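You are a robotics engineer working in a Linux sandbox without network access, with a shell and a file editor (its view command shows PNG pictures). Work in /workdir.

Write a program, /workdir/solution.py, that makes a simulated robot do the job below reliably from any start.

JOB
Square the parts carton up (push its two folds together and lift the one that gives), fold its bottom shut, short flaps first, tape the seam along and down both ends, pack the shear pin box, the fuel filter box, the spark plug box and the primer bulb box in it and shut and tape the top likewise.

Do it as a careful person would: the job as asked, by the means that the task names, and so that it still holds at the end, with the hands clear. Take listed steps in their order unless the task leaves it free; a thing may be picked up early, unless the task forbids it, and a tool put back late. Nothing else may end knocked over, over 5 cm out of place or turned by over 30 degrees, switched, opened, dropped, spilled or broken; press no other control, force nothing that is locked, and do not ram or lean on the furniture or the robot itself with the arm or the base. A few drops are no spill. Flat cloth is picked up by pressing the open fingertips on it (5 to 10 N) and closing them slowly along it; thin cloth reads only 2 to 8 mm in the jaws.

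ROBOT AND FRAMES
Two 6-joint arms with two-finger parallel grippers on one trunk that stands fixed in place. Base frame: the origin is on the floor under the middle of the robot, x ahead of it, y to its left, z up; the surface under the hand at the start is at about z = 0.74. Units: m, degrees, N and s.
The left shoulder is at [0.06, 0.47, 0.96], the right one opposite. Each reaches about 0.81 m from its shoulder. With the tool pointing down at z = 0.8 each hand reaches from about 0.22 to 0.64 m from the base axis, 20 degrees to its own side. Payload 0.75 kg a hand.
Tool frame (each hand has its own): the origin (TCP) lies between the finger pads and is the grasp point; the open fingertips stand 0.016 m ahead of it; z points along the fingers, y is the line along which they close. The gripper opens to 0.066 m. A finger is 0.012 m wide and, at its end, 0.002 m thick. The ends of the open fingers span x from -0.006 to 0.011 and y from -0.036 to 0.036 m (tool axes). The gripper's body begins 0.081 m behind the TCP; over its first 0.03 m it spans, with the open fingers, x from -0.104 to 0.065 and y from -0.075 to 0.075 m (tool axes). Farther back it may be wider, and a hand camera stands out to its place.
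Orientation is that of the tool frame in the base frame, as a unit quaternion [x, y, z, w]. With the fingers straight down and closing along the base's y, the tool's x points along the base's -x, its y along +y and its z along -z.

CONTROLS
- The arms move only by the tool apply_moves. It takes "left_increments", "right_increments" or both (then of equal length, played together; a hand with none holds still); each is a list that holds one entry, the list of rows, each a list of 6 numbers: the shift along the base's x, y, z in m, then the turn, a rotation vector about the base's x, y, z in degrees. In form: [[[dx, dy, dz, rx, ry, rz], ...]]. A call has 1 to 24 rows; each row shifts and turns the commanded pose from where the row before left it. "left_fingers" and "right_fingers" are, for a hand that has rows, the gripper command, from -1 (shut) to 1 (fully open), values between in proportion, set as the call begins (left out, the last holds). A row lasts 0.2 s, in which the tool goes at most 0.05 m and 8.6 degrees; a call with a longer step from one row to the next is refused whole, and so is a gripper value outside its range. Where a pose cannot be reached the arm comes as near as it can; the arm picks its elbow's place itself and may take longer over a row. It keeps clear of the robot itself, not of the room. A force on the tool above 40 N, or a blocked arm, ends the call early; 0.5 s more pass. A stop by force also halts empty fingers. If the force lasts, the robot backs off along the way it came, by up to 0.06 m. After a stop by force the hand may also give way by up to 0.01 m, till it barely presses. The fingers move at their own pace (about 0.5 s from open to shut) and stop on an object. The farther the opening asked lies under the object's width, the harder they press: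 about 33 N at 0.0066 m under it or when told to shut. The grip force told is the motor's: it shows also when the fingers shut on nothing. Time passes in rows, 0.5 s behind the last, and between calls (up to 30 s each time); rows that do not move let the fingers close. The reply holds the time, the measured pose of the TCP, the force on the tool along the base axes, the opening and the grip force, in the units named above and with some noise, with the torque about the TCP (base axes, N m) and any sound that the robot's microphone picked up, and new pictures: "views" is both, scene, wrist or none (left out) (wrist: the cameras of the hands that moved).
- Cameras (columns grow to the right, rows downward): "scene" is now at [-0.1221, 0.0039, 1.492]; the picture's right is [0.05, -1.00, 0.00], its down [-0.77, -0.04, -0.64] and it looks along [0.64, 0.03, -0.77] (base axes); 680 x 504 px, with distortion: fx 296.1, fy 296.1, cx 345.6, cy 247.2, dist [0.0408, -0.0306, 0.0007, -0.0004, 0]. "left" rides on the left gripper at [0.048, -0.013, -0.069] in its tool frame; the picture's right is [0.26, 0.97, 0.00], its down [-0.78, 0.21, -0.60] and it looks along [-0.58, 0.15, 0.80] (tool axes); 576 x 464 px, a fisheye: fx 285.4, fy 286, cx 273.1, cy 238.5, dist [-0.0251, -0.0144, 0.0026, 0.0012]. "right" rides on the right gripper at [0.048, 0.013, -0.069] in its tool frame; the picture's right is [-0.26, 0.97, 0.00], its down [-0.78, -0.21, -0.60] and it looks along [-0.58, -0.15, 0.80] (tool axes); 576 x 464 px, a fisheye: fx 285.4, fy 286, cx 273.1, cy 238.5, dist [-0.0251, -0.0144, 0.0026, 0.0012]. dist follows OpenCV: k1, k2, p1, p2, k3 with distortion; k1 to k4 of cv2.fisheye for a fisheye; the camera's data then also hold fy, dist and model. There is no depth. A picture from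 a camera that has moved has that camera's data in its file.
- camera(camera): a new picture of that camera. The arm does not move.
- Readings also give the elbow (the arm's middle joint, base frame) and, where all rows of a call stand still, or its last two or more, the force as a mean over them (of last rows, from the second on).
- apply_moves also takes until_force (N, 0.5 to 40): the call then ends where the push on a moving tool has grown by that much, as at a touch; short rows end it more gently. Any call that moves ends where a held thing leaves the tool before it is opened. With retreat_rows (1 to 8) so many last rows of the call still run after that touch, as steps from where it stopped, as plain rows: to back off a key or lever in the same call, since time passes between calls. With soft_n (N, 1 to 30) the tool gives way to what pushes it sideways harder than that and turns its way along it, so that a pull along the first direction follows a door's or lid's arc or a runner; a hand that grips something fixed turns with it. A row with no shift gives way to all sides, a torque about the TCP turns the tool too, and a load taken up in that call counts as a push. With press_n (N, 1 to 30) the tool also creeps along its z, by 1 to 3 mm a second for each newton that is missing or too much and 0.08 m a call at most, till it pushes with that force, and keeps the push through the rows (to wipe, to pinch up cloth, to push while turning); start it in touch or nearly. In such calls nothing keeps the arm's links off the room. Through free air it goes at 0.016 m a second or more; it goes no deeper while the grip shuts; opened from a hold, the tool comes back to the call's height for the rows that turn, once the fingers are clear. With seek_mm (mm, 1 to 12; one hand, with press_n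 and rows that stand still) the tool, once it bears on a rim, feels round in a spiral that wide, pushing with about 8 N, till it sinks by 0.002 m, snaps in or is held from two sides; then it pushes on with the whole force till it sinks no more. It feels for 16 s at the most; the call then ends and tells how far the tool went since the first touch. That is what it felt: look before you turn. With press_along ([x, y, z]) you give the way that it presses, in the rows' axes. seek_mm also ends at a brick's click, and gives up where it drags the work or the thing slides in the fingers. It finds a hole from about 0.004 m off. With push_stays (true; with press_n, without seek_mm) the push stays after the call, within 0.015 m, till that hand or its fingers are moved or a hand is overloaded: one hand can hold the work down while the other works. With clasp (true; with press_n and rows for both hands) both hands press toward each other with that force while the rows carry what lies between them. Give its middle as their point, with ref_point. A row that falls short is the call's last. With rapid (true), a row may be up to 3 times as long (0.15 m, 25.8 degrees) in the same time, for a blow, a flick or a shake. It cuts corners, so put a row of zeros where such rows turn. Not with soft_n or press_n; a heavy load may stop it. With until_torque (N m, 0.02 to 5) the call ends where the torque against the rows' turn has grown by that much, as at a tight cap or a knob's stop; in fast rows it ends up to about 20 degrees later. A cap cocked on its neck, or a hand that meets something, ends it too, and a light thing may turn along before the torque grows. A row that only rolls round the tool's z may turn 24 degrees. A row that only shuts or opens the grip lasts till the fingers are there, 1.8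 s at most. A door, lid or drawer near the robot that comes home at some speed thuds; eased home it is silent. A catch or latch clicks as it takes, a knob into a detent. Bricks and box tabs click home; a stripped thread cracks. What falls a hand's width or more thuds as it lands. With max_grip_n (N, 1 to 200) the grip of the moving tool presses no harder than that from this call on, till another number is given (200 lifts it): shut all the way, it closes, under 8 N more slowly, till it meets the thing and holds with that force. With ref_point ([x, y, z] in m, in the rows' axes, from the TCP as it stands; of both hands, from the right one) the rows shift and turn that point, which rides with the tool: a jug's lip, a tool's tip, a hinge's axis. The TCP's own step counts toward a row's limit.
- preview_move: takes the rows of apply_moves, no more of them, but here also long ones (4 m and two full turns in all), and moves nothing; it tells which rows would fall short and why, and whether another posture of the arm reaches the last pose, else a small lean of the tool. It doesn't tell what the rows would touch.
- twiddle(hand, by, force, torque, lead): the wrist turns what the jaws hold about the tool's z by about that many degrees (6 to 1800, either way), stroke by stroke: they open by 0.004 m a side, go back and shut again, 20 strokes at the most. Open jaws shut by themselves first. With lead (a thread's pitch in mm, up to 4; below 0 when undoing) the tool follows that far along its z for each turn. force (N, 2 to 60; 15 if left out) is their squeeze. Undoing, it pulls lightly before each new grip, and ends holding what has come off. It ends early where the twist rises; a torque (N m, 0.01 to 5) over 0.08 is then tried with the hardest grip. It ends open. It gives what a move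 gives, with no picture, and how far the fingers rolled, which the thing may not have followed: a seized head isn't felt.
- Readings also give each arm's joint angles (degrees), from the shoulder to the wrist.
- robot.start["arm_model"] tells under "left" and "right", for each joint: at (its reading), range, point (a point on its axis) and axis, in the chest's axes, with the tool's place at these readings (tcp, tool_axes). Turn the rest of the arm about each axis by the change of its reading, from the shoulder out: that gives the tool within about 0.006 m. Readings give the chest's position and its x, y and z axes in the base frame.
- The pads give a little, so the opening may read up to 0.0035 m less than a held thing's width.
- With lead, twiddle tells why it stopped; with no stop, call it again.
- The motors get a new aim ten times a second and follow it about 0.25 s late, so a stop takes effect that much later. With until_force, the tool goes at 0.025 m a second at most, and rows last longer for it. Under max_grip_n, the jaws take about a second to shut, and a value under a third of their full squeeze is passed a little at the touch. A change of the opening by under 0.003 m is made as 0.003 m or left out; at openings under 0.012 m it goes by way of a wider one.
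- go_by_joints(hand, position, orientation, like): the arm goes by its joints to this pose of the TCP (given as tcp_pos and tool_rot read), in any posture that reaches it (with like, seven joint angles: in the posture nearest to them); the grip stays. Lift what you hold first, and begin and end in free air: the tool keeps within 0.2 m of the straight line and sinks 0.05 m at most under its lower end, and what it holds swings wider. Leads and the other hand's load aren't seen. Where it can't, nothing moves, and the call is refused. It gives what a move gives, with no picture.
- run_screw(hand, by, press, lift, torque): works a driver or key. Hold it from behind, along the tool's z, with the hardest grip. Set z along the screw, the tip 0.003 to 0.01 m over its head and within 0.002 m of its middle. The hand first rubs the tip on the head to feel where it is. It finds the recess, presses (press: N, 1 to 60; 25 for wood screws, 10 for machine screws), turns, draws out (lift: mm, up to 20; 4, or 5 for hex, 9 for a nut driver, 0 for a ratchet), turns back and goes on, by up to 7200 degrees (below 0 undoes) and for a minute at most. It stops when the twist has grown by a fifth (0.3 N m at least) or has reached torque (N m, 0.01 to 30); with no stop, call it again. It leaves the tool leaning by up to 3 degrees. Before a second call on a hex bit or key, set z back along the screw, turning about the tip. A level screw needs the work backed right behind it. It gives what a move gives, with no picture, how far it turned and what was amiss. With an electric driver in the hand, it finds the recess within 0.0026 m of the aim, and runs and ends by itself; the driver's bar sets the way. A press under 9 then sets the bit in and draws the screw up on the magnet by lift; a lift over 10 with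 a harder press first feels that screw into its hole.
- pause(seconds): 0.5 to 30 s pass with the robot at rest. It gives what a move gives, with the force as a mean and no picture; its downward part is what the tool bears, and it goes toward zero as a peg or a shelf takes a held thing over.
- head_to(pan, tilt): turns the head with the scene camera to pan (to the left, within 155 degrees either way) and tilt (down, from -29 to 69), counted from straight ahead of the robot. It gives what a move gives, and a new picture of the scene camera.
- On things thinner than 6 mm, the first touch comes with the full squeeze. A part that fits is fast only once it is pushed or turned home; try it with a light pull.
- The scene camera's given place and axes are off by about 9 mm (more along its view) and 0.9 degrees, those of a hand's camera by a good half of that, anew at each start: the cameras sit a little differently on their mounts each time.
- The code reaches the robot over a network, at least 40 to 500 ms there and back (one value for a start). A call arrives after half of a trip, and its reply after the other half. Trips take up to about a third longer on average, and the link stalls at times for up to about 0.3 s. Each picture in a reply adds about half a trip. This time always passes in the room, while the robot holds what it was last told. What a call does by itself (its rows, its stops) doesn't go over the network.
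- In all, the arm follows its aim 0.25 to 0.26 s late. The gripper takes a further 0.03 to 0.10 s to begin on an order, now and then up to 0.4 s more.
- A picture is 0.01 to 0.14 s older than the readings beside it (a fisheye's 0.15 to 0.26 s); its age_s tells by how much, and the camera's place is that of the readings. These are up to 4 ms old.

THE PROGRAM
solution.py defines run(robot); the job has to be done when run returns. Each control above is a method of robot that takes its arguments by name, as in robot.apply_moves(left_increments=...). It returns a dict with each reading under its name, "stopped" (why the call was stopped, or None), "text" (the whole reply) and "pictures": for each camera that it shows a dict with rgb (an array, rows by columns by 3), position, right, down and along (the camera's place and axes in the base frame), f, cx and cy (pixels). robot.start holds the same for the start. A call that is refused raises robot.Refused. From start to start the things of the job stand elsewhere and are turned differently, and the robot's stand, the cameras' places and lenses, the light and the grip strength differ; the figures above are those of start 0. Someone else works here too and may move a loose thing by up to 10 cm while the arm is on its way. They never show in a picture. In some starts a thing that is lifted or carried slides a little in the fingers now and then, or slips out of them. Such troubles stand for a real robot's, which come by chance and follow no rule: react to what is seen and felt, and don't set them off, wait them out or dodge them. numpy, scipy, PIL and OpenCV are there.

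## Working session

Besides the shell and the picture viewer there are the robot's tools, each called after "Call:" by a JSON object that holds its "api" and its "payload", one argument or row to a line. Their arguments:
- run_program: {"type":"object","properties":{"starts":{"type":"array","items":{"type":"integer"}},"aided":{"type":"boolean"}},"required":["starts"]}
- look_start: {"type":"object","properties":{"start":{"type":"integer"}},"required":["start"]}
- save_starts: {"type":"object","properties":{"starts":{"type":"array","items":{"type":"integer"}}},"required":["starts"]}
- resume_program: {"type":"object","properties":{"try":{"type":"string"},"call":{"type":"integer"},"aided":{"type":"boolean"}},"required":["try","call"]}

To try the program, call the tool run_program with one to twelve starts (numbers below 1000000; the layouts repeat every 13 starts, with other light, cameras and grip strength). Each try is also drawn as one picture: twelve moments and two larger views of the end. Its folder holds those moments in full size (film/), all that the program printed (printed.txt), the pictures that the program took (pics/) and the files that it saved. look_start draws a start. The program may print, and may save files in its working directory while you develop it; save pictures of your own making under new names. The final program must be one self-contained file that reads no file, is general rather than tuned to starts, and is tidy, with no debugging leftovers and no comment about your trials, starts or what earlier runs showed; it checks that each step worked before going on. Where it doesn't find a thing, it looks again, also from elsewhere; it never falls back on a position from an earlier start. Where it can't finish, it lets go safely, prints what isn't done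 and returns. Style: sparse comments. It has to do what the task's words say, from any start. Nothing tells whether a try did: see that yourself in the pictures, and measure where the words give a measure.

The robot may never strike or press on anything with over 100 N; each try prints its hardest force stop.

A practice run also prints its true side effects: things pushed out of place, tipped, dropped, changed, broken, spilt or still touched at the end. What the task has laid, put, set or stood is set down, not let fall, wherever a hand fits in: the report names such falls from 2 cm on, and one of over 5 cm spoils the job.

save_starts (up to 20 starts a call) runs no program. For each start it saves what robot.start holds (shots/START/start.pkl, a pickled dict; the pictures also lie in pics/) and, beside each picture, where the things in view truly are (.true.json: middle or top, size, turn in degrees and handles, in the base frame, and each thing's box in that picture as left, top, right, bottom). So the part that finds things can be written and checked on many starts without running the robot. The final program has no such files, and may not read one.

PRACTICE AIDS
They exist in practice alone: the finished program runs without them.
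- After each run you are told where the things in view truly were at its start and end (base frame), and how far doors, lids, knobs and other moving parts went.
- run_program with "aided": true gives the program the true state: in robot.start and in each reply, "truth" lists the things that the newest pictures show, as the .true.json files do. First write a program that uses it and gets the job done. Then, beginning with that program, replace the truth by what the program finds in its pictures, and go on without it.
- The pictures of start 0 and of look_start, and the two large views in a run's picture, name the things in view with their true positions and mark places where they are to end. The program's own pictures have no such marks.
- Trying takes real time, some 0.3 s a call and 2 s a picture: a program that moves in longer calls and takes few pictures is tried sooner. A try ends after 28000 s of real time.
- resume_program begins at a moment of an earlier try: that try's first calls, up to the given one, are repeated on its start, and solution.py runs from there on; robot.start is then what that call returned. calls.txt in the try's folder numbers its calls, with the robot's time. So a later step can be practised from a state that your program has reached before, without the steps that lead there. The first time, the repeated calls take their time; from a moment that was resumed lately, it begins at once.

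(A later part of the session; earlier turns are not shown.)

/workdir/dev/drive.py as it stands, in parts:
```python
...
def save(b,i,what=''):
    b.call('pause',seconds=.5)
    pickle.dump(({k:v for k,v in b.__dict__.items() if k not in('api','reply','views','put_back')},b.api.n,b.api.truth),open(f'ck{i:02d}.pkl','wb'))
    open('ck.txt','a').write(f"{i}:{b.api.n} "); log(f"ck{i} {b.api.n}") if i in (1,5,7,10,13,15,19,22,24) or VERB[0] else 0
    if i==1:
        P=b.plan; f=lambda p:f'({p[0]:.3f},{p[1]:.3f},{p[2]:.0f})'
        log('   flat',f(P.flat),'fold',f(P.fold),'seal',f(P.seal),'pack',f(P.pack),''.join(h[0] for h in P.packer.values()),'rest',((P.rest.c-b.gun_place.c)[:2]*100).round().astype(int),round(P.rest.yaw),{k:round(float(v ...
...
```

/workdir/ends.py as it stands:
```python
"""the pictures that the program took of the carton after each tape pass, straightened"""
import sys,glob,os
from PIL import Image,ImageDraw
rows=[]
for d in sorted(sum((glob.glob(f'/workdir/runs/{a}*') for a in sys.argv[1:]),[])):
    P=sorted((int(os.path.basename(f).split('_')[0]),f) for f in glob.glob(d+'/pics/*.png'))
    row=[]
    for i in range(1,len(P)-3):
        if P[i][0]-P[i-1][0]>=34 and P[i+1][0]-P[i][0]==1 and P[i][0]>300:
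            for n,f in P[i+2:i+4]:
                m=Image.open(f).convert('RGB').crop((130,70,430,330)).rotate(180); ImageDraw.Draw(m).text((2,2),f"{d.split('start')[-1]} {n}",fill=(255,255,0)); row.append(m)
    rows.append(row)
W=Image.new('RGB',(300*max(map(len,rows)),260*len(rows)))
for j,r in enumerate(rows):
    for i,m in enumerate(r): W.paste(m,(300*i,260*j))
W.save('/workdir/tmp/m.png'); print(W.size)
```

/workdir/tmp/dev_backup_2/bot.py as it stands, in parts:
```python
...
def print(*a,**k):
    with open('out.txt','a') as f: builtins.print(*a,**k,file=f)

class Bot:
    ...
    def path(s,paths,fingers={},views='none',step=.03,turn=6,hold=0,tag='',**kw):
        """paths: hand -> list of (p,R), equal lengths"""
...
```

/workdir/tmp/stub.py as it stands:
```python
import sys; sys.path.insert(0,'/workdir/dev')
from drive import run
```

Call:
{"api": "run_program", "payload": {
  "starts": [1012,1013,1014,1015,1016,1017,1020]
}}

```text
start 1012: the program ran to its end; ended at 1330 s after 708 calls; force stops 0; side effects: none; picture: runs/103_start1012/film.png
truly, at the start (base frame, m): shear pin box middle [0.3, -0.234, 0.752], turned -122.0 degrees; parts carton inside top [0.461, -0.032, 0.813], turned -87.0 degrees; fuel filter box middle [0.391, 0.224, 0.758], turned -115.0 degrees; spark plug box middle [0.545, 0.184, 0.753], turned 29.0 degrees; primer bulb box middle [0.316, -0.124, 0.756], turned 54.0 degrees; parts carton back bottom flap middle [0.427, -0.174, 0.751], turned to 0.0 degrees (shut 90.0, open 0.0); parts carton left bottom flap middle [0.421, -0.004, 0.748], turned to 0.0 degrees (shut 90.0, open 0.0); parts carton front bottom flap middle [0.419, -0.034, 0.742], turned to 0.0 degrees (shut 90.0, open 0.0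); parts carton back wall middle [0.51, -0.169, 0.751], turned to 178.0 degrees (shut 90.0, open 0.0); parts carton left wall middle [0.501, 0.0, 0.748], turned to 2.0 degrees (shut 90.0, open 0.0); red tape gun middle [0.425, -0.384, 0.769], turned 7.0 degrees; parts carton back top flap middle [0.594, -0.165, 0.751], turned to 0.0 degrees (shut 90.0, open 0.0); parts carton left top flap middle [0.581, 0.005, 0.748], turned to 0.0 degrees (shut 90.0, open 0.0); parts carton front top flap middle [0.587, -0.025, 0.742], turned to 0.0 degrees (shut 90.0, open 0.0)
truly, at the end (base frame, m): parts carton middle [0.402, -0.003, 0.79], turned -23.0 degrees; parts carton back top flap middle [0.354, -0.1, 0.838], turned to 90.4 degrees (shut 90.0, open 0.0); red tape gun middle [0.429, -0.385, 0.769], turned 7.0 degrees; parts carton back wall middle [0.341, -0.133, 0.79], turned to 87.7 degrees (shut 90.0, open 0.0); parts carton right top flap middle [0.433, -0.092, 0.83], turned to 96.3 degrees (shut 90.0, open 0.0); parts carton left top flap middle [0.31, -0.043, 0.831], turned to 95.8 degrees (shut 90.0, open 0.0); parts carton front top flap middle [0.388, -0.036, 0.838], turned to 90.5 degrees (shut 90.0, open 0.0); parts carton right wall middle [0.465, -0.108, 0.79], turned to 92.3 degrees (shut 90.0, open 0.0); parts carton left wall middle [0.277, -0.028, 0.79], turned to 92.3 degrees (shut 90.0, open 0.0)
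truly, parts that move: parts carton back bottom flap turns from 90 (shut) to 0 (open) degrees: 0 at the start, -14.8 to 90.5 on the way, 90 at the end; parts carton left bottom flap turns from 90 (shut) to 0 (open) degrees: 0 at the start, 0 to 161.6 on the way, 89.7 at the end; parts carton front bottom flap turns from 90 (shut) to 0 (open) degrees: 0 at the start, 0 to 90.5 on the way, 90 at the end; parts carton back wall turns from 90 (shut) to 0 (open) degrees: 178 at the start, 45 to 178 on the way, 87.7 at the end; parts carton left wall turns from 90 (shut) to 0 (open) degrees: 2 at the start, 2 to 135 on the way, 92.3 at the end; parts carton back top flap turns from 90 (shut) to 0 (open) degrees: 0 at the start, -98.8 to 90.5 on the way, 90.4 at the end; parts carton left top flap turns from 90 (shut) to 0 (open) degrees: 0 at the start, -1.4 to 162.8 on the way, 95.8 at the end; parts carton front top flap turns from 90 (shut) to 0 (open) degrees: 0 at the start, -98.9 to 90.5 on the way, 90.5 at the end
not yet: stopped in row 3 (left hand): the held thing left the tool; the commanded pose is now the measured one
the carton is packed, shut and taped

start 1013: the program ran to its end; ended at 1380 s after 728 calls; force stops 0; side effects: none; picture: runs/103_start1013/film.png
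truly, at the start (base frame, m): shear pin box middle [0.366, -0.258, 0.752], turned -96.0 degrees; parts carton inside top [0.408, 0.02, 0.813], turned -90.0 degrees; fuel filter box middle [0.47, 0.241, 0.758], turned 123.0 degrees; spark plug box middle [0.36, 0.215, 0.753], turned -86.0 degrees; primer bulb box middle [0.498, -0.282, 0.756], turned -108.0 degrees; parts carton back bottom flap middle [0.366, -0.12, 0.751], turned to 0.0 degrees (shut 90.0, open 0.0); parts carton back wall middle [0.45, -0.12, 0.751], turned to 178.0 degrees (shut 90.0, open 0.0); parts carton back top flap middle [0.534, -0.12, 0.751], turned to 0.0 degrees (shut 90.0, open 0.0); parts carton front bottom flap middle [0.366, 0.02, 0.742], turned to 0.0 degrees (shut 90.0, open 0.0); parts carton left bottom flap middle [0.37, 0.05, 0.748], turned to 0.0 degrees (shut 90.0, open 0.0); parts carton left wall middle [0.45, 0.05, 0.748], turned to 2.0 degrees (shut 90.0, open 0.0); parts carton front top flap middle [0.534, 0.02, 0.742], turned to 0.0 degrees (shut 90.0, open 0.0); parts carton left top flap middle [0.53, 0.05, 0.748], turned to 0.0 degrees (shut 90.0, open 0.0); red tape gun middle [0.494, -0.441, 0.769], turned 10.0 degrees
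truly, at the end (base frame, m): parts carton middle [0.407, 0.008, 0.79], turned -19.0 degrees; parts carton back top flap middle [0.378, -0.096, 0.838], turned to 90.4 degrees (shut 90.0, open 0.0); parts carton back wall middle [0.366, -0.13, 0.79], turned to 92.6 degrees (shut 90.0, open 0.0); parts carton right top flap middle [0.449, -0.084, 0.83], turned to 96.5 degrees (shut 90.0, open 0.0); parts carton left top flap middle [0.325, -0.038, 0.831], turned to 95.5 degrees (shut 90.0, open 0.0); red tape gun middle [0.497, -0.444, 0.769], turned 8.0 degrees; parts carton front top flap middle [0.396, -0.026, 0.838], turned to 90.5 degrees (shut 90.0, open 0.0); parts carton right wall middle [0.483, -0.094, 0.79], turned to 87.4 degrees (shut 90.0, open 0.0); parts carton left wall middle [0.29, -0.028, 0.79], turned to 87.4 degrees (shut 90.0, open 0.0)
truly, parts that move: parts carton back bottom flap turns from 90 (shut) to 0 (open) degrees: 0 at the start, -15.2 to 90.5 on the way, 90 at the end; parts carton back wall turns from 90 (shut) to 0 (open) degrees: 178 at the start, 45 to 178 on the way, 92.6 at the end; parts carton back top flap turns from 90 (shut) to 0 (open) degrees: 0 at the start, -97.4 to 90.6 on the way, 90.4 at the end; parts carton front bottom flap turns from 90 (shut) to 0 (open) degrees: 0 at the start, 0 to 90.5 on the way, 90 at the end; parts carton left bottom flap turns from 90 (shut) to 0 (open) degrees: 0 at the start, 0 to 157.9 on the way, 89.7 at the end; parts carton left wall turns from 90 (shut) to 0 (open) degrees: 2 at the start, 2 to 135 on the way, 87.4 at the end; parts carton front top flap turns from 90 (shut) to 0 (open) degrees: 0 at the start, -97.6 to 90.5 on the way, 90.5 at the end; parts carton left top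 flap turns from 90 (shut) to 0 (open) degrees: 0 at the start, -1.4 to 160.7 on the way, 95.5 at the end
not yet: stopped in row 3 (left hand): the held thing left the tool; the commanded pose is now the measured one
not yet: stopped in row 7 (right hand): the held thing left the tool; the commanded pose is now the measured one
the carton is packed, shut and taped

start 1014: the program ran to its end; ended at 1298 s after 650 calls; force stops 0; side effects: none; picture: runs/103_start1014/film.png
truly, at the start (base frame, m): shear pin box middle [0.334, -0.263, 0.752], turned -90.0 degrees; parts carton inside top [0.304, 0.028, 0.813], turned -89.0 degrees; fuel filter box middle [0.548, 0.179, 0.758], turned 134.0 degrees; spark plug box middle [0.325, 0.206, 0.753], turned 172.0 degrees; primer bulb box middle [0.612, -0.16, 0.756], turned -104.0 degrees; parts carton back wall middle [0.348, -0.111, 0.751], turned to 178.0 degrees (shut 90.0, open 0.0); parts carton back bottom flap middle [0.264, -0.112, 0.751], turned to 0.0 degrees (shut 90.0, open 0.0); parts carton back top flap middle [0.431, -0.11, 0.751], turned to 0.0 degrees (shut 90.0, open 0.0); parts carton front bottom flap middle [0.262, 0.028, 0.742], turned to 0.0 degrees (shut 90.0, open 0.0); parts carton left wall middle [0.346, 0.059, 0.748], turned to 2.0 degrees (shut 90.0, open 0.0); parts carton front top flap middle [0.43, 0.03, 0.742], turned to 0.0 degrees (shut 90.0, open 0.0); parts carton left bottom flap middle [0.266, 0.058, 0.748], turned to 0.0 degrees (shut 90.0, open 0.0); parts carton left top flap middle [0.426, 0.06, 0.748], turned to 0.0 degrees (shut 90.0, open 0.0); red tape gun middle [0.445, -0.406, 0.769], turned 10.0 degrees
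truly, at the end (base frame, m): parts carton middle [0.398, 0.0, 0.79], turned -22.0 degrees; parts carton back top flap middle [0.354, -0.099, 0.838], turned to 90.6 degrees (shut 90.0, open 0.0); parts carton back wall middle [0.34, -0.132, 0.79], turned to 88.7 degrees (shut 90.0, open 0.0); red tape gun middle [0.447, -0.403, 0.769], turned 11.0 degrees; parts carton left top flap middle [0.307, -0.041, 0.83], turned to 97.0 degrees (shut 90.0, open 0.0); parts carton front top flap middle [0.384, -0.033, 0.838], turned to 90.6 degrees (shut 90.0, open 0.0); parts carton left wall middle [0.275, -0.027, 0.79], turned to 91.3 degrees (shut 90.0, open 0.0)
truly, parts that move: parts carton back wall turns from 90 (shut) to 0 (open) degrees: 178 at the start, 45 to 178 on the way, 88.7 at the end; parts carton back bottom flap turns from 90 (shut) to 0 (open) degrees: 0 at the start, -15 to 90.6 on the way, 90 at the end; parts carton back top flap turns from 90 (shut) to 0 (open) degrees: 0 at the start, -94.7 to 90.7 on the way, 90.6 at the end; parts carton front bottom flap turns from 90 (shut) to 0 (open) degrees: 0 at the start, 0 to 90.6 on the way, 90 at the end; parts carton left wall turns from 90 (shut) to 0 (open) degrees: 2 at the start, 2 to 135 on the way, 91.3 at the end; parts carton front top flap turns from 90 (shut) to 0 (open) degrees: 0 at the start, -98.6 to 90.6 on the way, 90.6 at the end; parts carton left bottom flap turns from 90 (shut) to 0 (open) degrees: 0 at the start, 0 to 162.4 on the way, 89.7 at the end; parts carton left top flap turns from 90 (shut) to 0 (open) degrees: 0 at the start, -1.4 to 162.5 on the way, 97 at the end
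the carton is packed, shut and taped

start 1015: the program ran to its end; ended at 1876 s after 944 calls; force stops 0; side effects: none; picture: runs/103_start1015/film.png
truly, at the start (base frame, m): parts carton middle [0.418, 0.024, 0.742], turned -88.0 degrees; shear pin box middle [0.346, -0.28, 0.752], turned 173.0 degrees; parts carton inside top [0.376, 0.022, 0.813], turned -88.0 degrees; fuel filter box middle [0.414, 0.189, 0.758], turned -82.0 degrees; spark plug box middle [0.344, 0.232, 0.753], turned -99.0 degrees; primer bulb box middle [0.454, -0.253, 0.756], turned -66.0 degrees; parts carton back bottom flap middle [0.339, -0.119, 0.751], turned to 0.0 degrees (shut 90.0, open 0.0); parts carton back wall middle [0.423, -0.116, 0.751], turned to 178.0 degrees (shut 90.0, open 0.0); parts carton left bottom flap middle [0.337, 0.051, 0.748], turned to 0.0 degrees (shut 90.0, open 0.0); parts carton left wall middle [0.417, 0.054, 0.748], turned to 2.0 degrees (shut 90.0, open 0.0); parts carton front bottom flap middle [0.335, 0.021, 0.742], turned to 0.0 degrees (shut 90.0, open 0.0); parts carton left top flap middle [0.497, 0.057, 0.748], turned to 0.0 degrees (shut 90.0, open 0.0); parts carton back top flap middle [0.507, -0.113, 0.751], turned to 0.0 degrees (shut 90.0, open 0.0); parts carton front top flap middle [0.502, 0.027, 0.742], turned to 0.0 degrees (shut 90.0, open 0.0)
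truly, at the end (base frame, m): parts carton middle [0.4, 0.002, 0.79], turned -19.0 degrees; parts carton back top flap middle [0.364, -0.1, 0.838], turned to 90.8 degrees (shut 90.0, open 0.0); parts carton back wall middle [0.352, -0.134, 0.79], turned to 89.9 degrees (shut 90.0, open 0.0); parts carton right top flap middle [0.439, -0.088, 0.829], turned to 97.8 degrees (shut 90.0, open 0.0); parts carton left top flap middle [0.313, -0.044, 0.83], turned to 97.3 degrees (shut 90.0, open 0.0); parts carton front top flap middle [0.388, -0.032, 0.838], turned to 90.8 degrees (shut 90.0, open 0.0); red tape gun middle [0.518, -0.457, 0.769], turned 17.0 degrees; parts carton left wall middle [0.28, -0.033, 0.79], turned to 90.1 degrees (shut 90.0, open 0.0)
truly, parts that move: parts carton back bottom flap turns from 90 (shut) to 0 (open) degrees: 0 at the start, -13 to 90.8 on the way, 90 at the end; parts carton back wall turns from 90 (shut) to 0 (open) degrees: 178 at the start, 45 to 178 on the way, 89.9 at the end; parts carton left bottom flap turns from 90 (shut) to 0 (open) degrees: 0 at the start, 0 to 159.4 on the way, 89.7 at the end; parts carton left wall turns from 90 (shut) to 0 (open) degrees: 2 at the start, 2 to 135 on the way, 90.1 at the end; parts carton front bottom flap turns from 90 (shut) to 0 (open) degrees: 0 at the start, 0 to 90.8 on the way, 90 at the end; parts carton left top flap turns from 90 (shut) to 0 (open) degrees: 0 at the start, -1.4 to 162.3 on the way, 97.3 at the end; parts carton back top flap turns from 90 (shut) to 0 (open) degrees: 0 at the start, -97.4 to 90.9 on the way, 90.8 at the end; parts carton front top flap turns from 90 (shut) to 0 (open) degrees: 0 at the start, -96.3 to 90.8 on the way, 90.8 at the end
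not yet: it does not come out right
not yet: it does not come out right
not yet: it does not come out right
the carton is packed, shut and taped

start 1016: the program ran to its end; ended at 1659 s after 737 calls; force stops 0; side effects: none; picture: runs/103_start1016/film.png
truly, at the start (base frame, m): shear pin box middle [0.355, -0.462, 0.752], turned -180.0 degrees; parts carton inside top [0.462, -0.174, 0.813], turned -104.0 degrees; fuel filter box middle [0.492, 0.124, 0.758], turned -10.0 degrees; spark plug box middle [0.495, -0.006, 0.753], turned -27.0 degrees; primer bulb box middle [0.494, -0.49, 0.756], turned 180.0 degrees; parts carton back wall middle [0.468, -0.32, 0.751], turned to 178.0 degrees (shut 90.0, open 0.0); parts carton left bottom flap middle [0.433, -0.136, 0.748], turned to 0.0 degrees (shut 90.0, open 0.0); parts carton right bottom flap middle [0.384, -0.33, 0.744], turned to -0.0 degrees (shut 90.0, open 0.0); parts carton back top flap middle [0.55, -0.341, 0.751], turned to 0.0 degrees (shut 90.0, open 0.0); parts carton back bottom flap middle [0.387, -0.3, 0.751], turned to 0.0 degrees (shut 90.0, open 0.0); parts carton front bottom flap middle [0.422, -0.164, 0.742], turned to 0.0 degrees (shut 90.0, open 0.0); parts carton left wall middle [0.51, -0.156, 0.748], turned to 2.0 degrees (shut 90.0, open 0.0); parts carton front top flap middle [0.584, -0.206, 0.742], turned to 0.0 degrees (shut 90.0, open 0.0); red tape gun middle [0.527, -0.642, 0.769], turned 14.0 degrees; parts carton left top flap middle [0.588, -0.175, 0.748], turned to 0.0 degrees (shut 90.0, open 0.0); leaflet middle [0.735, -0.143, 0.873], turned -100.0 degrees
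truly, at the end (base frame, m): parts carton middle [0.411, 0.007, 0.79], turned -24.0 degrees; parts carton back top flap middle [0.361, -0.089, 0.838], turned to 90.4 degrees (shut 90.0, open 0.0); parts carton back wall middle [0.346, -0.121, 0.79], turned to 87.6 degrees (shut 90.0, open 0.0); parts carton left top flap middle [0.317, -0.031, 0.829], turned to 98.4 degrees (shut 90.0, open 0.0); parts carton front top flap middle [0.396, -0.025, 0.838], turned to 90.5 degrees (shut 90.0, open 0.0); parts carton left wall middle [0.286, -0.015, 0.79], turned to 92.4 degrees (shut 90.0, open 0.0)
truly, parts that move: parts carton back wall turns from 90 (shut) to 0 (open) degrees: 178 at the start, 45 to 178 on the way, 87.6 at the end; parts carton left bottom flap turns from 90 (shut) to 0 (open) degrees: 0 at the start, 0 to 159.4 on the way, 89.7 at the end; parts carton right bottom flap turns from 90 (shut) to 0 (open) degrees: -0 at the start, -0 to 159.9 on the way, 89.7 at the end; parts carton back top flap turns from 90 (shut) to 0 (open) degrees: 0 at the start, -97.2 to 90.6 on the way, 90.4 at the end; parts carton back bottom flap turns from 90 (shut) to 0 (open) degrees: 0 at the start, -11.7 to 90.5 on the way, 90 at the end; parts carton front bottom flap turns from 90 (shut) to 0 (open) degrees: 0 at the start, -0.1 to 90.5 on the way, 90 at the end; parts carton left wall turns from 90 (shut) to 0 (open) degrees: 2 at the start, 2 to 135 on the way, 92.4 at the end; parts carton front top flap turns from 90 (shut) to 0 (open) degrees: 0 at the start, -100.4 to 90.6 on the way, 90.5 at the end
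not yet: it does not come out right
not yet: it does not come out right
not yet: it does not come out right
the carton is packed, shut and taped

start 1017: the program ran to its end; ended at 1529 s after 813 calls; force stops 0; side effects: none; picture: runs/103_start1017/film.png
truly, at the start (base frame, m): parts carton middle [0.45, 0.11, 0.742], turned 75.0 degrees; shear pin box middle [0.591, -0.161, 0.752], turned -71.0 degrees; parts carton inside top [0.491, 0.099, 0.813], turned 75.0 degrees; fuel filter box middle [0.273, 0.28, 0.758], turned -36.0 degrees; spark plug box middle [0.247, 0.132, 0.753], turned -24.0 degrees; primer bulb box middle [0.655, 0.09, 0.756], turned 6.0 degrees; parts carton left top flap middle [0.365, 0.101, 0.748], turned to 0.0 degrees (shut 90.0, open 0.0); parts carton left wall middle [0.442, 0.081, 0.748], turned to 2.0 degrees (shut 90.0, open 0.0); parts carton front top flap middle [0.369, 0.132, 0.742], turned to 0.0 degrees (shut 90.0, open 0.0); parts carton left bottom flap middle [0.519, 0.06, 0.748], turned to 0.0 degrees (shut 90.0, open 0.0); parts carton back top flap middle [0.405, 0.267, 0.751], turned to 0.0 degrees (shut 90.0, open 0.0); parts carton front bottom flap middle [0.531, 0.088, 0.742], turned to 0.0 degrees (shut 90.0, open 0.0); parts carton back wall middle [0.486, 0.245, 0.751], turned to 178.0 degrees (shut 90.0, open 0.0); parts carton back bottom flap middle [0.567, 0.224, 0.751], turned to 0.0 degrees (shut 90.0, open 0.0)
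truly, at the end (base frame, m): parts carton middle [0.439, 0.041, 0.79], turned -22.0 degrees; parts carton back top flap middle [0.393, -0.057, 0.838], turned to 90.4 degrees (shut 90.0, open 0.0); parts carton back wall middle [0.38, -0.09, 0.79], turned to 87.6 degrees (shut 90.0, open 0.0); parts carton right top flap middle [0.472, -0.048, 0.83], turned to 96.1 degrees (shut 90.0, open 0.0); parts carton left top flap middle [0.348, -0.001, 0.831], turned to 95.8 degrees (shut 90.0, open 0.0); parts carton front top flap middle [0.426, 0.008, 0.838], turned to 90.5 degrees (shut 90.0, open 0.0); parts carton left wall middle [0.315, 0.014, 0.79], turned to 92.4 degrees (shut 90.0, open 0.0); parts carton right wall middle [0.504, -0.063, 0.79], turned to 92.4 degrees (shut 90.0, open 0.0)
truly, parts that move: parts carton left top flap turns from 90 (shut) to 0 (open) degrees: 0 at the start, -1.4 to 161.3 on the way, 95.8 at the end; parts carton left wall turns from 90 (shut) to 0 (open) degrees: 2 at the start, 2 to 135 on the way, 92.4 at the end; parts carton front top flap turns from 90 (shut) to 0 (open) degrees: 0 at the start, -97.8 to 90.5 on the way, 90.5 at the end; parts carton left bottom flap turns from 90 (shut) to 0 (open) degrees: 0 at the start, 0 to 160.4 on the way, 89.7 at the end; parts carton back top flap turns from 90 (shut) to 0 (open) degrees: 0 at the start, -95 to 90.5 on the way, 90.4 at the end; parts carton front bottom flap turns from 90 (shut) to 0 (open) degrees: 0 at the start, 0 to 90.5 on the way, 90 at the end; parts carton back wall turns from 90 (shut) to 0 (open) degrees: 178 at the start, 45 to 178 on the way, 87.6 at the end; parts carton back bottom flap turns from 90 (shut) to 0 (open) degrees: 0 at the start, -15.1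 to 90.5 on the way, 90 at the end
not yet: it does not come out right
not yet: stopped in row 3 (left hand): the held thing left the tool; the commanded pose is now the measured one
not yet: stopped in row 3 (left hand): the held thing left the tool; the commanded pose is now the measured one
not yet: stopped in row 3 (left hand): the held thing left the tool; the commanded pose is now the measured one
not yet: it does not come out right
not yet: it does not come out right
not yet: it does not come out right
not yet: stopped in row 3 (left hand): the held thing left the tool; the commanded pose is now the measured one
the carton is packed, shut and taped

start 1020: the program ran to its end; ended at 1404 s after 763 calls; force stops 0; side effects: none; picture: runs/103_start1020/film.png
truly, at the start (base frame, m): parts carton middle [0.427, 0.18, 0.742], turned -54.0 degrees; shear pin box middle [0.59, -0.153, 0.752], turned 38.0 degrees; parts carton inside top [0.393, 0.155, 0.813], turned -54.0 degrees; fuel filter box middle [0.319, 0.352, 0.758], turned 62.0 degrees; spark plug box middle [0.252, 0.276, 0.753], turned -26.0 degrees; leaflet middle [0.611, 0.35, 0.873], turned -58.0 degrees; parts carton left top flap middle [0.474, 0.251, 0.748], turned to 0.0 degrees (shut 90.0, open 0.0); parts carton front top flap middle [0.495, 0.229, 0.742], turned to 0.0 degrees (shut 90.0, open 0.0); parts carton left wall middle [0.409, 0.204, 0.748], turned to 2.0 degrees (shut 90.0, open 0.0); parts carton left bottom flap middle [0.344, 0.158, 0.748], turned to 0.0 degrees (shut 90.0, open 0.0); parts carton front bottom flap middle [0.359, 0.131, 0.742], turned to 0.0 degrees (shut 90.0, open 0.0); parts carton back top flap middle [0.577, 0.115,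 0.751], turned to 0.0 degrees (shut 90.0, open 0.0); parts carton back wall middle [0.508, 0.066, 0.751], turned to 178.0 degrees (shut 90.0, open 0.0); parts carton right wall middle [0.526, 0.042, 0.744], turned to 2.0 degrees (shut 90.0, open 0.0); parts carton back bottom flap middle [0.44, 0.017, 0.751], turned to 0.0 degrees (shut 90.0, open 0.0)
truly, at the end (base frame, m): parts carton middle [0.426, 0.072, 0.79], turned -21.0 degrees; parts carton left top flap middle [0.342, 0.029, 0.83], turned to 96.0 degrees (shut 90.0, open 0.0); parts carton front top flap middle [0.413, 0.039, 0.838], turned to 90.5 degrees (shut 90.0, open 0.0); leaflet middle [0.611, 0.35, 0.873], turned -58.0 degrees; parts carton back top flap middle [0.394, -0.031, 0.838], turned to 90.4 degrees (shut 90.0, open 0.0); parts carton back wall middle [0.381, -0.064, 0.79], turned to 92.8 degrees (shut 90.0, open 0.0); parts carton left wall middle [0.308, 0.04, 0.79], turned to 87.2 degrees (shut 90.0, open 0.0)
truly, parts that move: parts carton left top flap turns from 90 (shut) to 0 (open) degrees: 0 at the start, -1.6 to 162.1 on the way, 96 at the end; parts carton front top flap turns from 90 (shut) to 0 (open) degrees: 0 at the start, -97.8 to 90.5 on the way, 90.5 at the end; parts carton left wall turns from 90 (shut) to 0 (open) degrees: 2 at the start, 2 to 135 on the way, 87.2 at the end; parts carton left bottom flap turns from 90 (shut) to 0 (open) degrees: 0 at the start, 0 to 159 on the way, 89.9 at the end; parts carton front bottom flap turns from 90 (shut) to 0 (open) degrees: 0 at the start, 0 to 90.5 on the way, 90 at the end; parts carton back top flap turns from 90 (shut) to 0 (open) degrees: 0 at the start, -93.3 to 90.5 on the way, 90.4 at the end; parts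 carton back wall turns from 90 (shut) to 0 (open) degrees: 178 at the start, 45 to 178 on the way, 92.8 at the end; parts carton right wall turns from 90 (shut) to 0 (open) degrees: 2 at the start, 2 to 135 on the way, 87.2 at the end
not yet: it does not come out right
not yet: it does not come out right
not yet: it does not come out right
not yet: stopped in row 1 (left hand): the held thing left the tool; the commanded pose is now the measured one
not yet: it does not come out right
the carton is packed, shut and taped
```

```bash
cd /workdir; python3 ends.py 103_start; python3 -c "
from PIL import Image
m=Image.open('tmp/m.png'); m.resize((m.width*3//4,m.height*3//4),Image.LANCZOS).save('tmp/m.png')"; for r in 103_start1012 103_start1013 103_start1017 103_start1015; do python3 - <<EOF
import glob,os
print('$r',' '.join(f"{n}{h}" for n,h in sorted((int(os.path.basename(f).split('_')[0]),os.path.basename(f).split('_')[1][0]) for f in glob.glob('runs/$r/pics/*.png')) if n>55))
EOF
done
```

```text
(3000, 1820)
103_start1012 59r 64r 78r 89r 92l 97l 109l 119l 123l 127l 142l 152l 157l 158r 163r 175r 185r 188r 192r 203r 207l 208r 219l 220r 223l 224r 248l 249r 266l 267r 280l 281r 299l 300r 312l 313r 330r 334r 338r 401l 402r 406r 410r 424l 425r 436l 437r 441r 446r 461r 472r 475l 476r 479l 483l 495l 506l 509l 510r 513l 517l 539l 542l 543r 546l 550l 564l 574l 577l 578r 581r 585r 601r 611r 614l 615r 633l 634r 652l 653r 668r 672r 676r 738l 739r 743r 747r 750r 754r 765r
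103_start1013 59r 64r 76r 85r 89l 94l 117l 122l 132l 140l 143l 148l 157l 165l 168r 173r 183r 194r 197r 201r 213r 217l 218r 227l 228r 231l 232r 256l 257r 271l 272r 285l 286r 303l 304r 319l 320r 337r 341r 345r 408l 409r 412r 417r 430l 431r 443l 444r 448r 452r 475r 478l 479r 484r 487r 491r 501r 509r 514r 527r 535r 538l 539r 542l 547l 558l 568l 571l 572r 576l 580l 593l 603l 606l 607r 611r 615r 630r 638r 641l 642r 661l 662r 680l 681r 694r 698r 702r 761l 762r 765r 770r 773r 777r 785r
103_start1017 59r 64r 75r 86l 87r 92l 114l 115r 121l 136l 145l 149l 152l 153r 158l 171l 180l 184l 185r 189l 209l 210r 214l 234l 235r 239l 255l 266l 269r 273r 285r 288l 289r 301l 302r 314l 315r 326l 327r 339l 340r 343l 344r 368l 369r 386l 387r 400l 401r 417l 418r 432l 433r 449r 453r 457r 521l 522r 526r 530r 543l 544r 556l 557r 560l 564l 577l 586l 589l 590r 593l 597l 610l 619l 622l 623r 626l 630l 650l 653l 654r 657l 661l 672l 683l 686l 687r 691l 695l 708l 718l 721l 722r 740l 741r 759l 760r 776r 780r 785r 848l 849r 852r 857r 860r 864r 873r
103_start1015 59r 64r 77r 89r 92l 97l 107l 118l 122l 126l 140l 149l 153r 157r 169r 180r 183r 187r 197r 201l 202r 212l 213r 216l 217r 242l 243r 258l 259r 273l 274r 292l 293r 308l 309r 326r 330r 336r 403l 404r 407r 411r 427r 431r 436r 501l 502r 505r 509r 525r 529r 533r 598l 599r 603r 607r 622r 627r 631r 690l 691r 694r 698r 711l 712r 724l 725r 729r 733r 747r 757r 760l 761r 765l 769l 783l 791l 794l 795r 798l 802l 816l 824l 827l 828r 831r 835r 846r 856r 859l 860r 878l 879r 895l 896r 911r 915r 919r 982l 983r 986r 990r 994r 998r 1008r
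```

View /workdir/tmp/m.png

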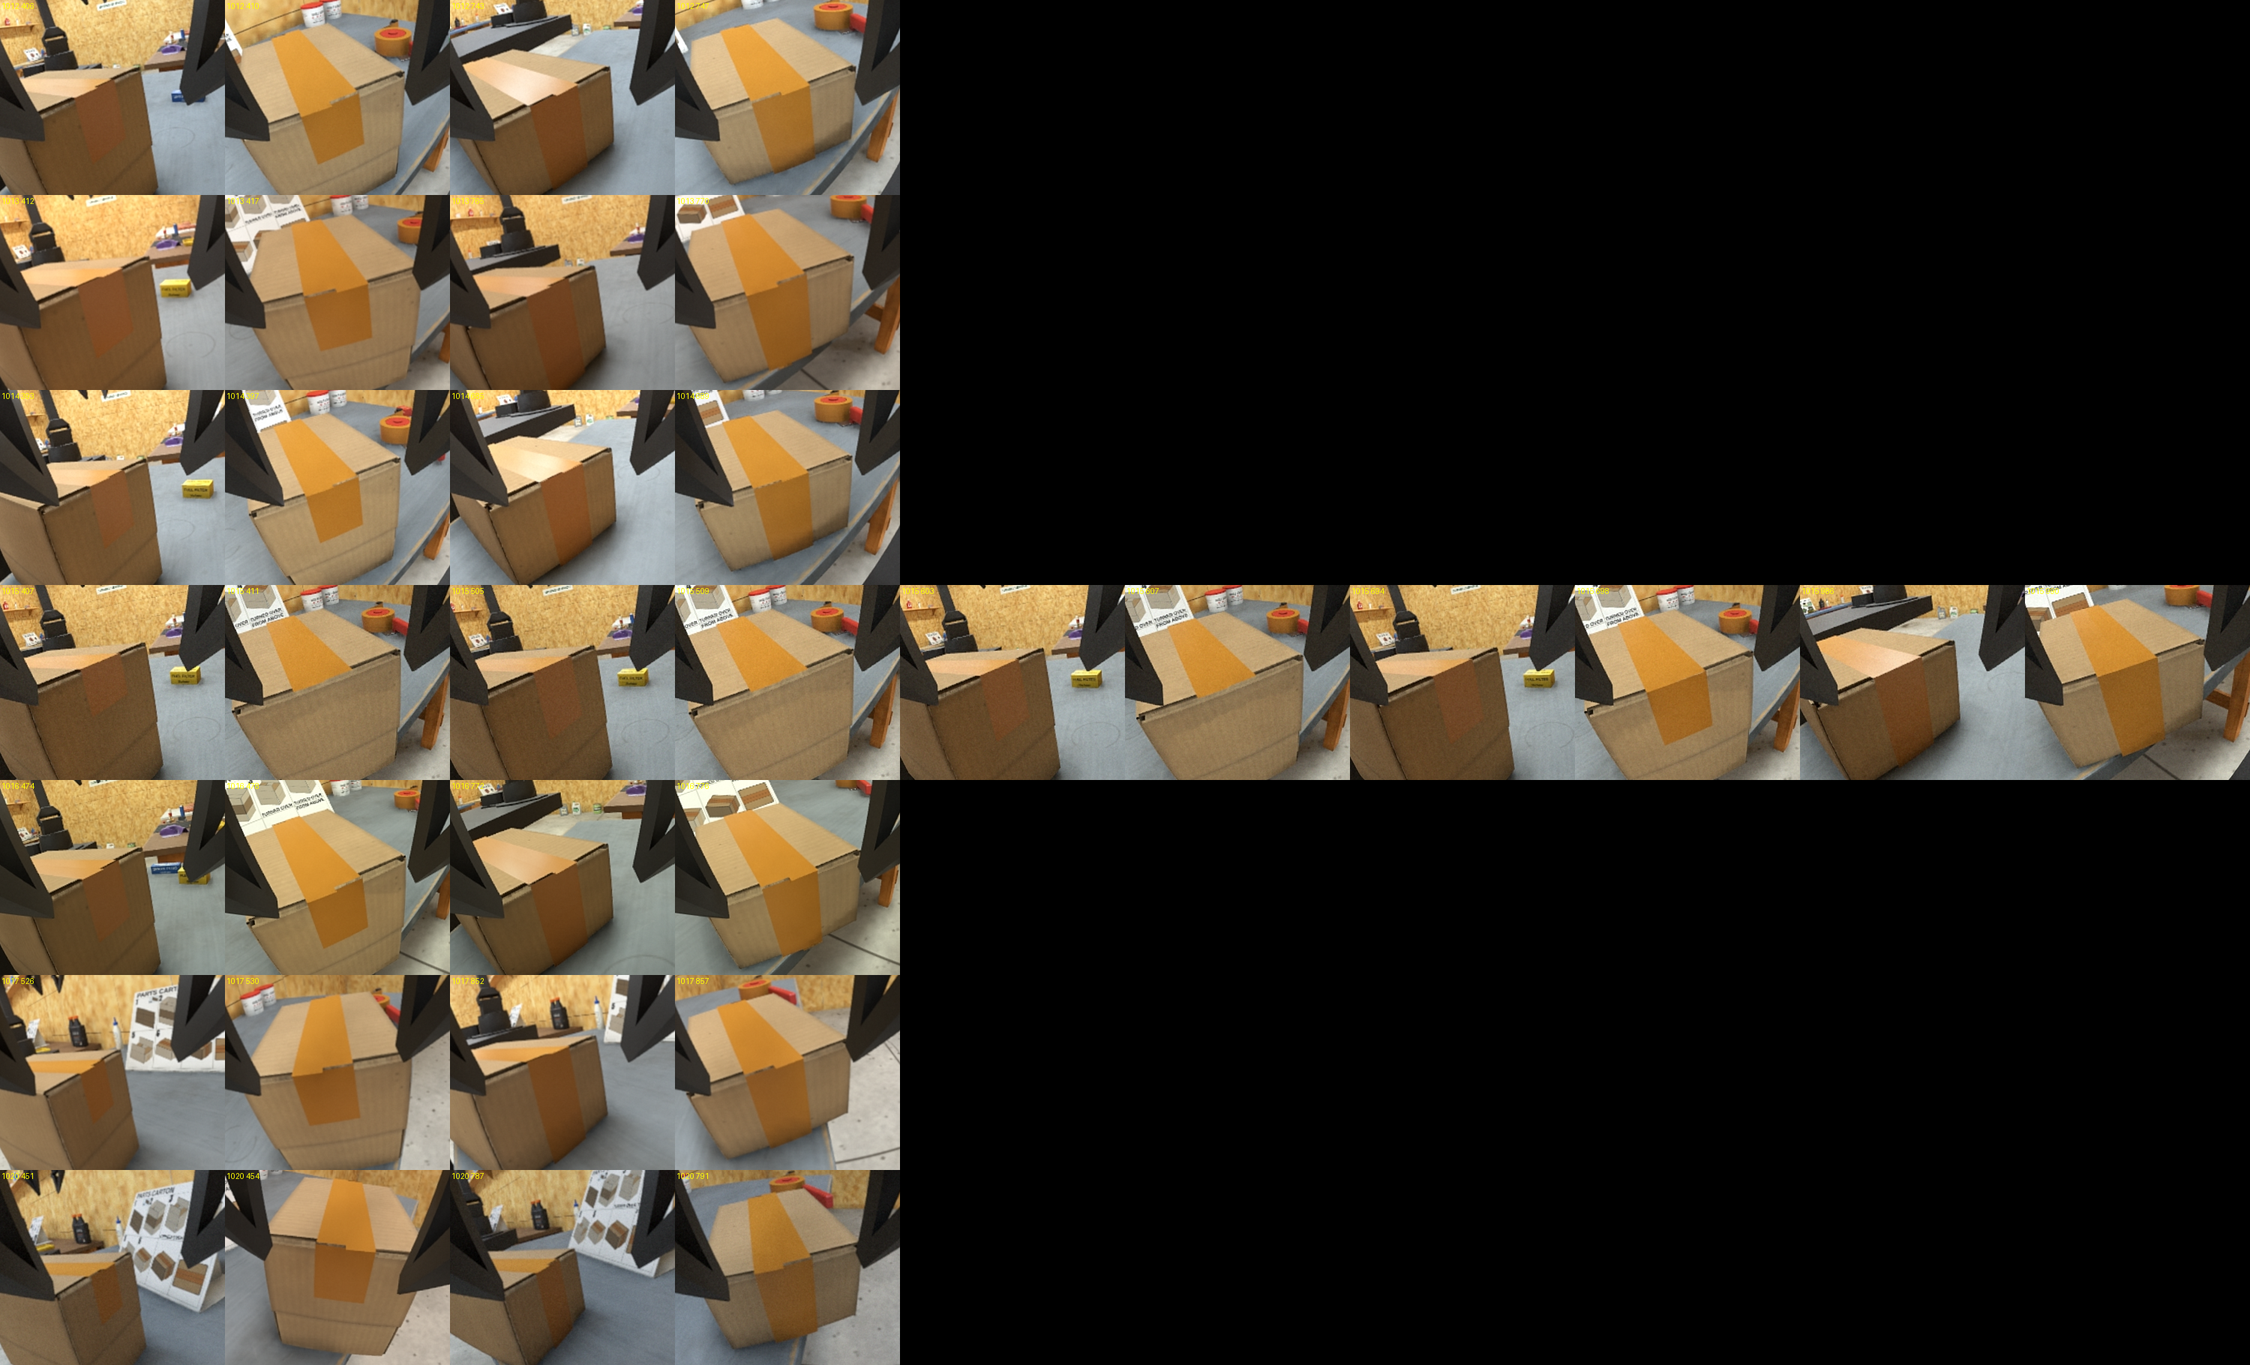

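```bash
cd /workdir; cp tmp/stub.py solution.py; echo '{"stop":13,"snap":0}' > dev/cfg.json
```

```text
(no output)
```

Call:
{"api": "run_program", "payload": {
  "starts": [1015],
  "aided": true
}}

```text
start 1015: the program ran to its end; ended at 703 s after 374 calls; force stops 0; side effects: none; picture: runs/104_start1015/film.png
truly, at the start (base frame, m): parts carton middle [0.418, 0.024, 0.742], turned -88.0 degrees; shear pin box middle [0.346, -0.28, 0.752], turned 173.0 degrees; parts carton inside top [0.376, 0.022, 0.813], turned -88.0 degrees; fuel filter box middle [0.414, 0.189, 0.758], turned -82.0 degrees; spark plug box middle [0.344, 0.232, 0.753], turned -99.0 degrees; primer bulb box middle [0.454, -0.253, 0.756], turned -66.0 degrees; parts carton back bottom flap middle [0.339, -0.119, 0.751], turned to 0.0 degrees (shut 90.0, open 0.0); parts carton back wall middle [0.423, -0.116, 0.751], turned to 178.0 degrees (shut 90.0, open 0.0); parts carton left bottom flap middle [0.337, 0.051, 0.748], turned to 0.0 degrees (shut 90.0, open 0.0); parts carton left wall middle [0.417, 0.054, 0.748], turned to 2.0 degrees (shut 90.0, open 0.0); parts carton front bottom flap middle [0.335, 0.021, 0.742], turned to 0.0 degrees (shut 90.0, open 0.0); parts carton left top flap middle [0.497, 0.057, 0.748], turned to 0.0 degrees (shut 90.0, open 0.0); parts carton back top flap middle [0.507, -0.113, 0.751], turned to 0.0 degrees (shut 90.0, open 0.0); parts carton front top flap middle [0.502, 0.027, 0.742], turned to 0.0 degrees (shut 90.0, open 0.0)
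truly, at the end (base frame, m): parts carton middle [0.408, 0.014, 0.859], turned 158.0 degrees; shear pin box middle [0.368, -0.65, 0.752], turned 150.0 degrees; parts carton inside top [0.381, -0.053, 0.901], turned 158.0 degrees; fuel filter box middle [0.533, 0.31, 0.758], turned -19.0 degrees; spark plug box middle [0.357, 0.326, 0.753], turned 154.0 degrees; primer bulb box middle [0.561, -0.284, 0.756], turned 20.0 degrees; parts carton right bottom flap middle [0.32, -0.029, 0.9], turned to 95.7 degrees (shut 90.0, open 0.0); parts carton right wall middle [0.287, -0.016, 0.859], turned to 90.3 degrees (shut 90.0, open 0.0); parts carton front bottom flap middle [0.395, -0.02, 0.907], turned to 90.7 degrees (shut 90.0, open 0.0); parts carton back bottom flap middle [0.369, -0.087, 0.907], turned to 90.6 degrees (shut 90.0, open 0.0); parts carton right top flap middle [0.288, -0.016, 0.779], turned to 1.1 degrees (shut 90.0, open 0.0); parts carton back wall middle [0.356, -0.12, 0.859], turned to 89.7 degrees (shut 90.0, open 0.0); parts carton front top flap middle [0.407, 0.012, 0.775], turned to 1.9 degrees (shut 90.0, open 0.0); parts carton back top flap middle [0.356, -0.12, 0.775], turned to 0.7 degrees (shut 90.0, open 0.0)
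truly, parts that move: parts carton back bottom flap turns from 90 (shut) to 0 (open) degrees: 0 at the start, -13.2 to 90.8 on the way, 90.6 at the end; parts carton back wall turns from 90 (shut) to 0 (open) degrees: 178 at the start, 45 to 178 on the way, 89.7 at the end; parts carton left bottom flap turns from 90 (shut) to 0 (open) degrees: 0 at the start, 0 to 159.9 on the way, 95.4 at the end; parts carton left wall turns from 90 (shut) to 0 (open) degrees: 2 at the start, 2 to 135 on the way, 90.3 at the end; parts carton front bottom flap turns from 90 (shut) to 0 (open) degrees: 0 at the start, 0 to 90.7 on the way, 90.7 at the end; parts carton left top flap turns from 90 (shut) to 0 (open) degrees: 0 at the start, -1.4 to 0 on the way, -1.3 at the end; parts carton back top flap turns from 90 (shut) to 0 (open) degrees: 0 at the start, -0.1 to 8.5 on the way, 0.7 at the end; parts carton front top flap turns from 90 (shut) to 0 (open) degrees: 0 at the start, 0 to 6.9 on the way, 1.9 at the end
```

```bash
cd /workdir; cut -c1-170 runs/104_start1015/out.txt; grep "tape:5[6-9]\|meet_wall.*tape:57\|along_lid.*tape:56" runs/104_start1015/trace.txt | sed 's/<shut_and_tape:[0-9]*//' | cut -c1-150 | head -70
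```

```text
ck1 46
   flat (0.435,-0.030,-90) fold (0.390,0.000,-90) seal (0.380,-0.050,-22) pack (0.385,0.000,0) rrll rest [0 0] -28 {'table': 1.7}
ck5 153
ck7 185
ck10 243
  !! call 251 stopped in row 5 (left hand): the held thing left the tool; the commanded pose is now the measured one
      [251] let_go:191<fold_short:368 |l q44,27,89,13,54,-142 e-1,1,-1 F-1,1,0 w18.5 |r q44,28,87,13,55,-144 e0,0,0 F-1,0,1 w18.7 
   [260] fit sta (394,1,-88.7) a90 s79 l0 r2 d(0,0,0.5) q0.98 | a88 s96/95 l1/-3
  !! call 351 heard: snap
   [373] taped True ###########....... #################. 1.00 rrrrrrrrrrrrrrrs
ck13 374
[316] meet_wall:541<tape:560 |r q35,15,84,33,38,-57 e-1,1,-3 F7,3,-4 w21.7 115,0,-49/117,0,-46 
[317] meet_wall:541<tape:560 |r q35,14,85,32,38,-56 e0,0,-3 F4,2,-5 w21.7 114,-1,-49/112,0,-46 
[318] meet_wall:541<tape:560 |r q36,14,85,32,37,-56 e1,-1,-3 F9,2,-2 w22.0 111,-1,-49/108,0,-46 
[319] meet_wall:541<tape:560 |r q36,14,86,31,37,-56 e1,-2,-3 F5,-1,-7 w22.0 109,-3,-49/104,0,-46 
[320] meet_wall:541<tape:560 |r q36,13,86,31,36,-55 e2,-1,-3 F10,4,-2 w22.2 106,-1,-49/100,0,-46 
[321] meet_wall:541<tape:560 |r q37,13,87,31,36,-55 e2,-1,-3 F10,3,-3 w22.5 101,-1,-49/96,0,-46 
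[322] meet_wall:541<tape:560 |r q37,13,88,31,35,-55 e3,-3,-5 F9,2,-3 w22.7 99,-2,-52/92,0,-47 
[323] meet_wall:541<tape:560 |r q38,12,89,30,34,-54 e3,-3,-4 F12,4,-1 w23.0 96,-2,-51/88,0,-47 
[324] meet_wall:541<tape:560 |r q38,12,89,30,34,-54 e6,-4,-4 F10,2,-6 w23.2 96,-3,-52/84,0,-48 
[325] tape:561 |r q38,11,87,28,37,-52 e3,-3,-2 F7,-1,-6 w23.5 93,-2,-34/84,0,-32 rip
[326] tape:563 |r q38,10,81,25,42,-47 e1,-1,1 F6,2,-1 w23.5 89,1,0/84,0,-2 rip
[327] tape:565 |r q36,12,77,27,45,-48 e-7,2,6 F-6,-4,-8 w21.7 99,4,10/108,0,4 
[328] tape:568 |r q38,11,76,24,46,-44 e0,-1,0 F4,4,-1 w21.7 91,0,22/90,0,22 
[329] along_lid:532<tape:570 |r q38,11,79,25,45,-45 e-3,-1,-2 F0,0,2 w21.7 86,-2,10/90,0,13 
[330] along_lid:532<tape:570 |r q38,10,79,25,45,-46 e-4,-1,0 F5,4,8 w21.7 86,-2,10/90,0,10 
[331] tape:572 |r q40,9,82,23,43,-42 e-6,0,0 F0,1,3 w21.7 65,-2,11/72,0,10 rip
[332] along_lid:532<tape:577 |r q38,11,79,31,49,-42 e-6,-1,-1 F-2,-2,0 w21.7 26,-3,10/35,0,10 rip
[333] along_lid:532<tape:577 |r q38,11,79,31,49,-42 e-3,-2,-2 F2,1,4 w22.0 30,-4,9/35,0,10 
[334] tape:579 |l q39,32,87,63,61,-106 e-2,1,1 F-3,1,21 w66.0 
[335] along_lid:532<tape:582 |r q45,6,86,27,44,-35 e-4,-2,-1 F5,2,6 w22.0 -26,-3,9/-20,0,9 rip, rip
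[336] along_lid:532<tape:582 |r q52,2,90,20,40,-25 e-3,-1,0 F5,5,8 w22.0 -81,-2,10/-75,0,9 rip, rip
[337] tape:583 |r q85,4,100,-62,42,32 e58,-23,47 F-1,0,9 w22.2 -72,6,6/-78,0,7 rip, rip
[338] tape:583 |r q97,15,100,-82,59,44 e-2,-1,-3 F2,-6,-3 w22.5 -82,1,0/-78,0,7 rip
[339] tape:585 |r q103,21,95,-82,64,46 e-3,1,6 F-1,4,-6 w21.7 -126,6,-9/-122,0,-13 rip
[340] meet_wall:541<tape:589 |r q102,20,96,-82,64,46 e3,0,3 F-3,7,-5 w22.0 -113,3,-11/-115,0,-14 
[341] meet_wall:541<tape:589 |r q101,20,97,-82,64,46 e1,1,3 F-1,3,-5 w22.0 -112,4,-10/-112,0,-12 
[342] meet_wall:541<tape:589 |r q101,20,97,-83,63,47 e0,1,3 F-2,6,-5 w22.2 -109,5,-10/-108,0,-12 
[343] meet_wall:541<tape:589 |r q101,19,97,-83,63,46 e-1,1,4 F-3,4,-5 w22.7 -106,4,-7/-104,0,-9 
[344] meet_wall:541<tape:589 |r q100,18,97,-82,63,45 e-1,0,2 F-3,3,-6 w23.2 -101,3,0/-100,0,-1 
[345] meet_wall:541<tape:589 |r q100,17,97,-82,62,44 e-2,1,1 F-4,2,-6 w23.8 -98,4,7/-96,0,7 
[346] meet_wall:541<tape:589 |r q99,17,97,-82,62,44 e-2,2,3 F-4,5,-5 w24.0 -96,5,10/-92,0,9 
[347] meet_wall:541<tape:589 |r q99,16,98,-82,61,44 e-3,2,4 F-5,10,-3 w24.8 -93,5,11/-88,0,9 rip
[348] tape:591 |r q99,17,100,-84,60,48 e-2,1,7 F-4,4,-2 w25.0 -91,6,-10/-86,0,-13 rip
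[349] tape:592 |r q98,20,102,-88,60,55 e-3,2,6 F-5,4,-3 w25.0 -90,6,-43/-84,0,-45 rip
[350] tape:596 |r q98,20,102,-87,60,52 e-1,1,1 F-4,5,-6 w25.5 -89,5,-34/-86,0,-33 
[351] tape:596 |r q96,15,103,-83,55,51 e-2,1,3 F-4,5,-4 w25.5 -88,5,-35/-83,0,-36 snap
[352] tape:598 |r q86,3,88,-41,48,22 e1,1,0 F1,1,-10 w23.2 -149,4,35/-149,0,36 
[353] tape:598 |r q86,3,88,-41,48,23 e2,0,1 F1,0,-5 w23.2 -148,4,37/-149,0,36 
```

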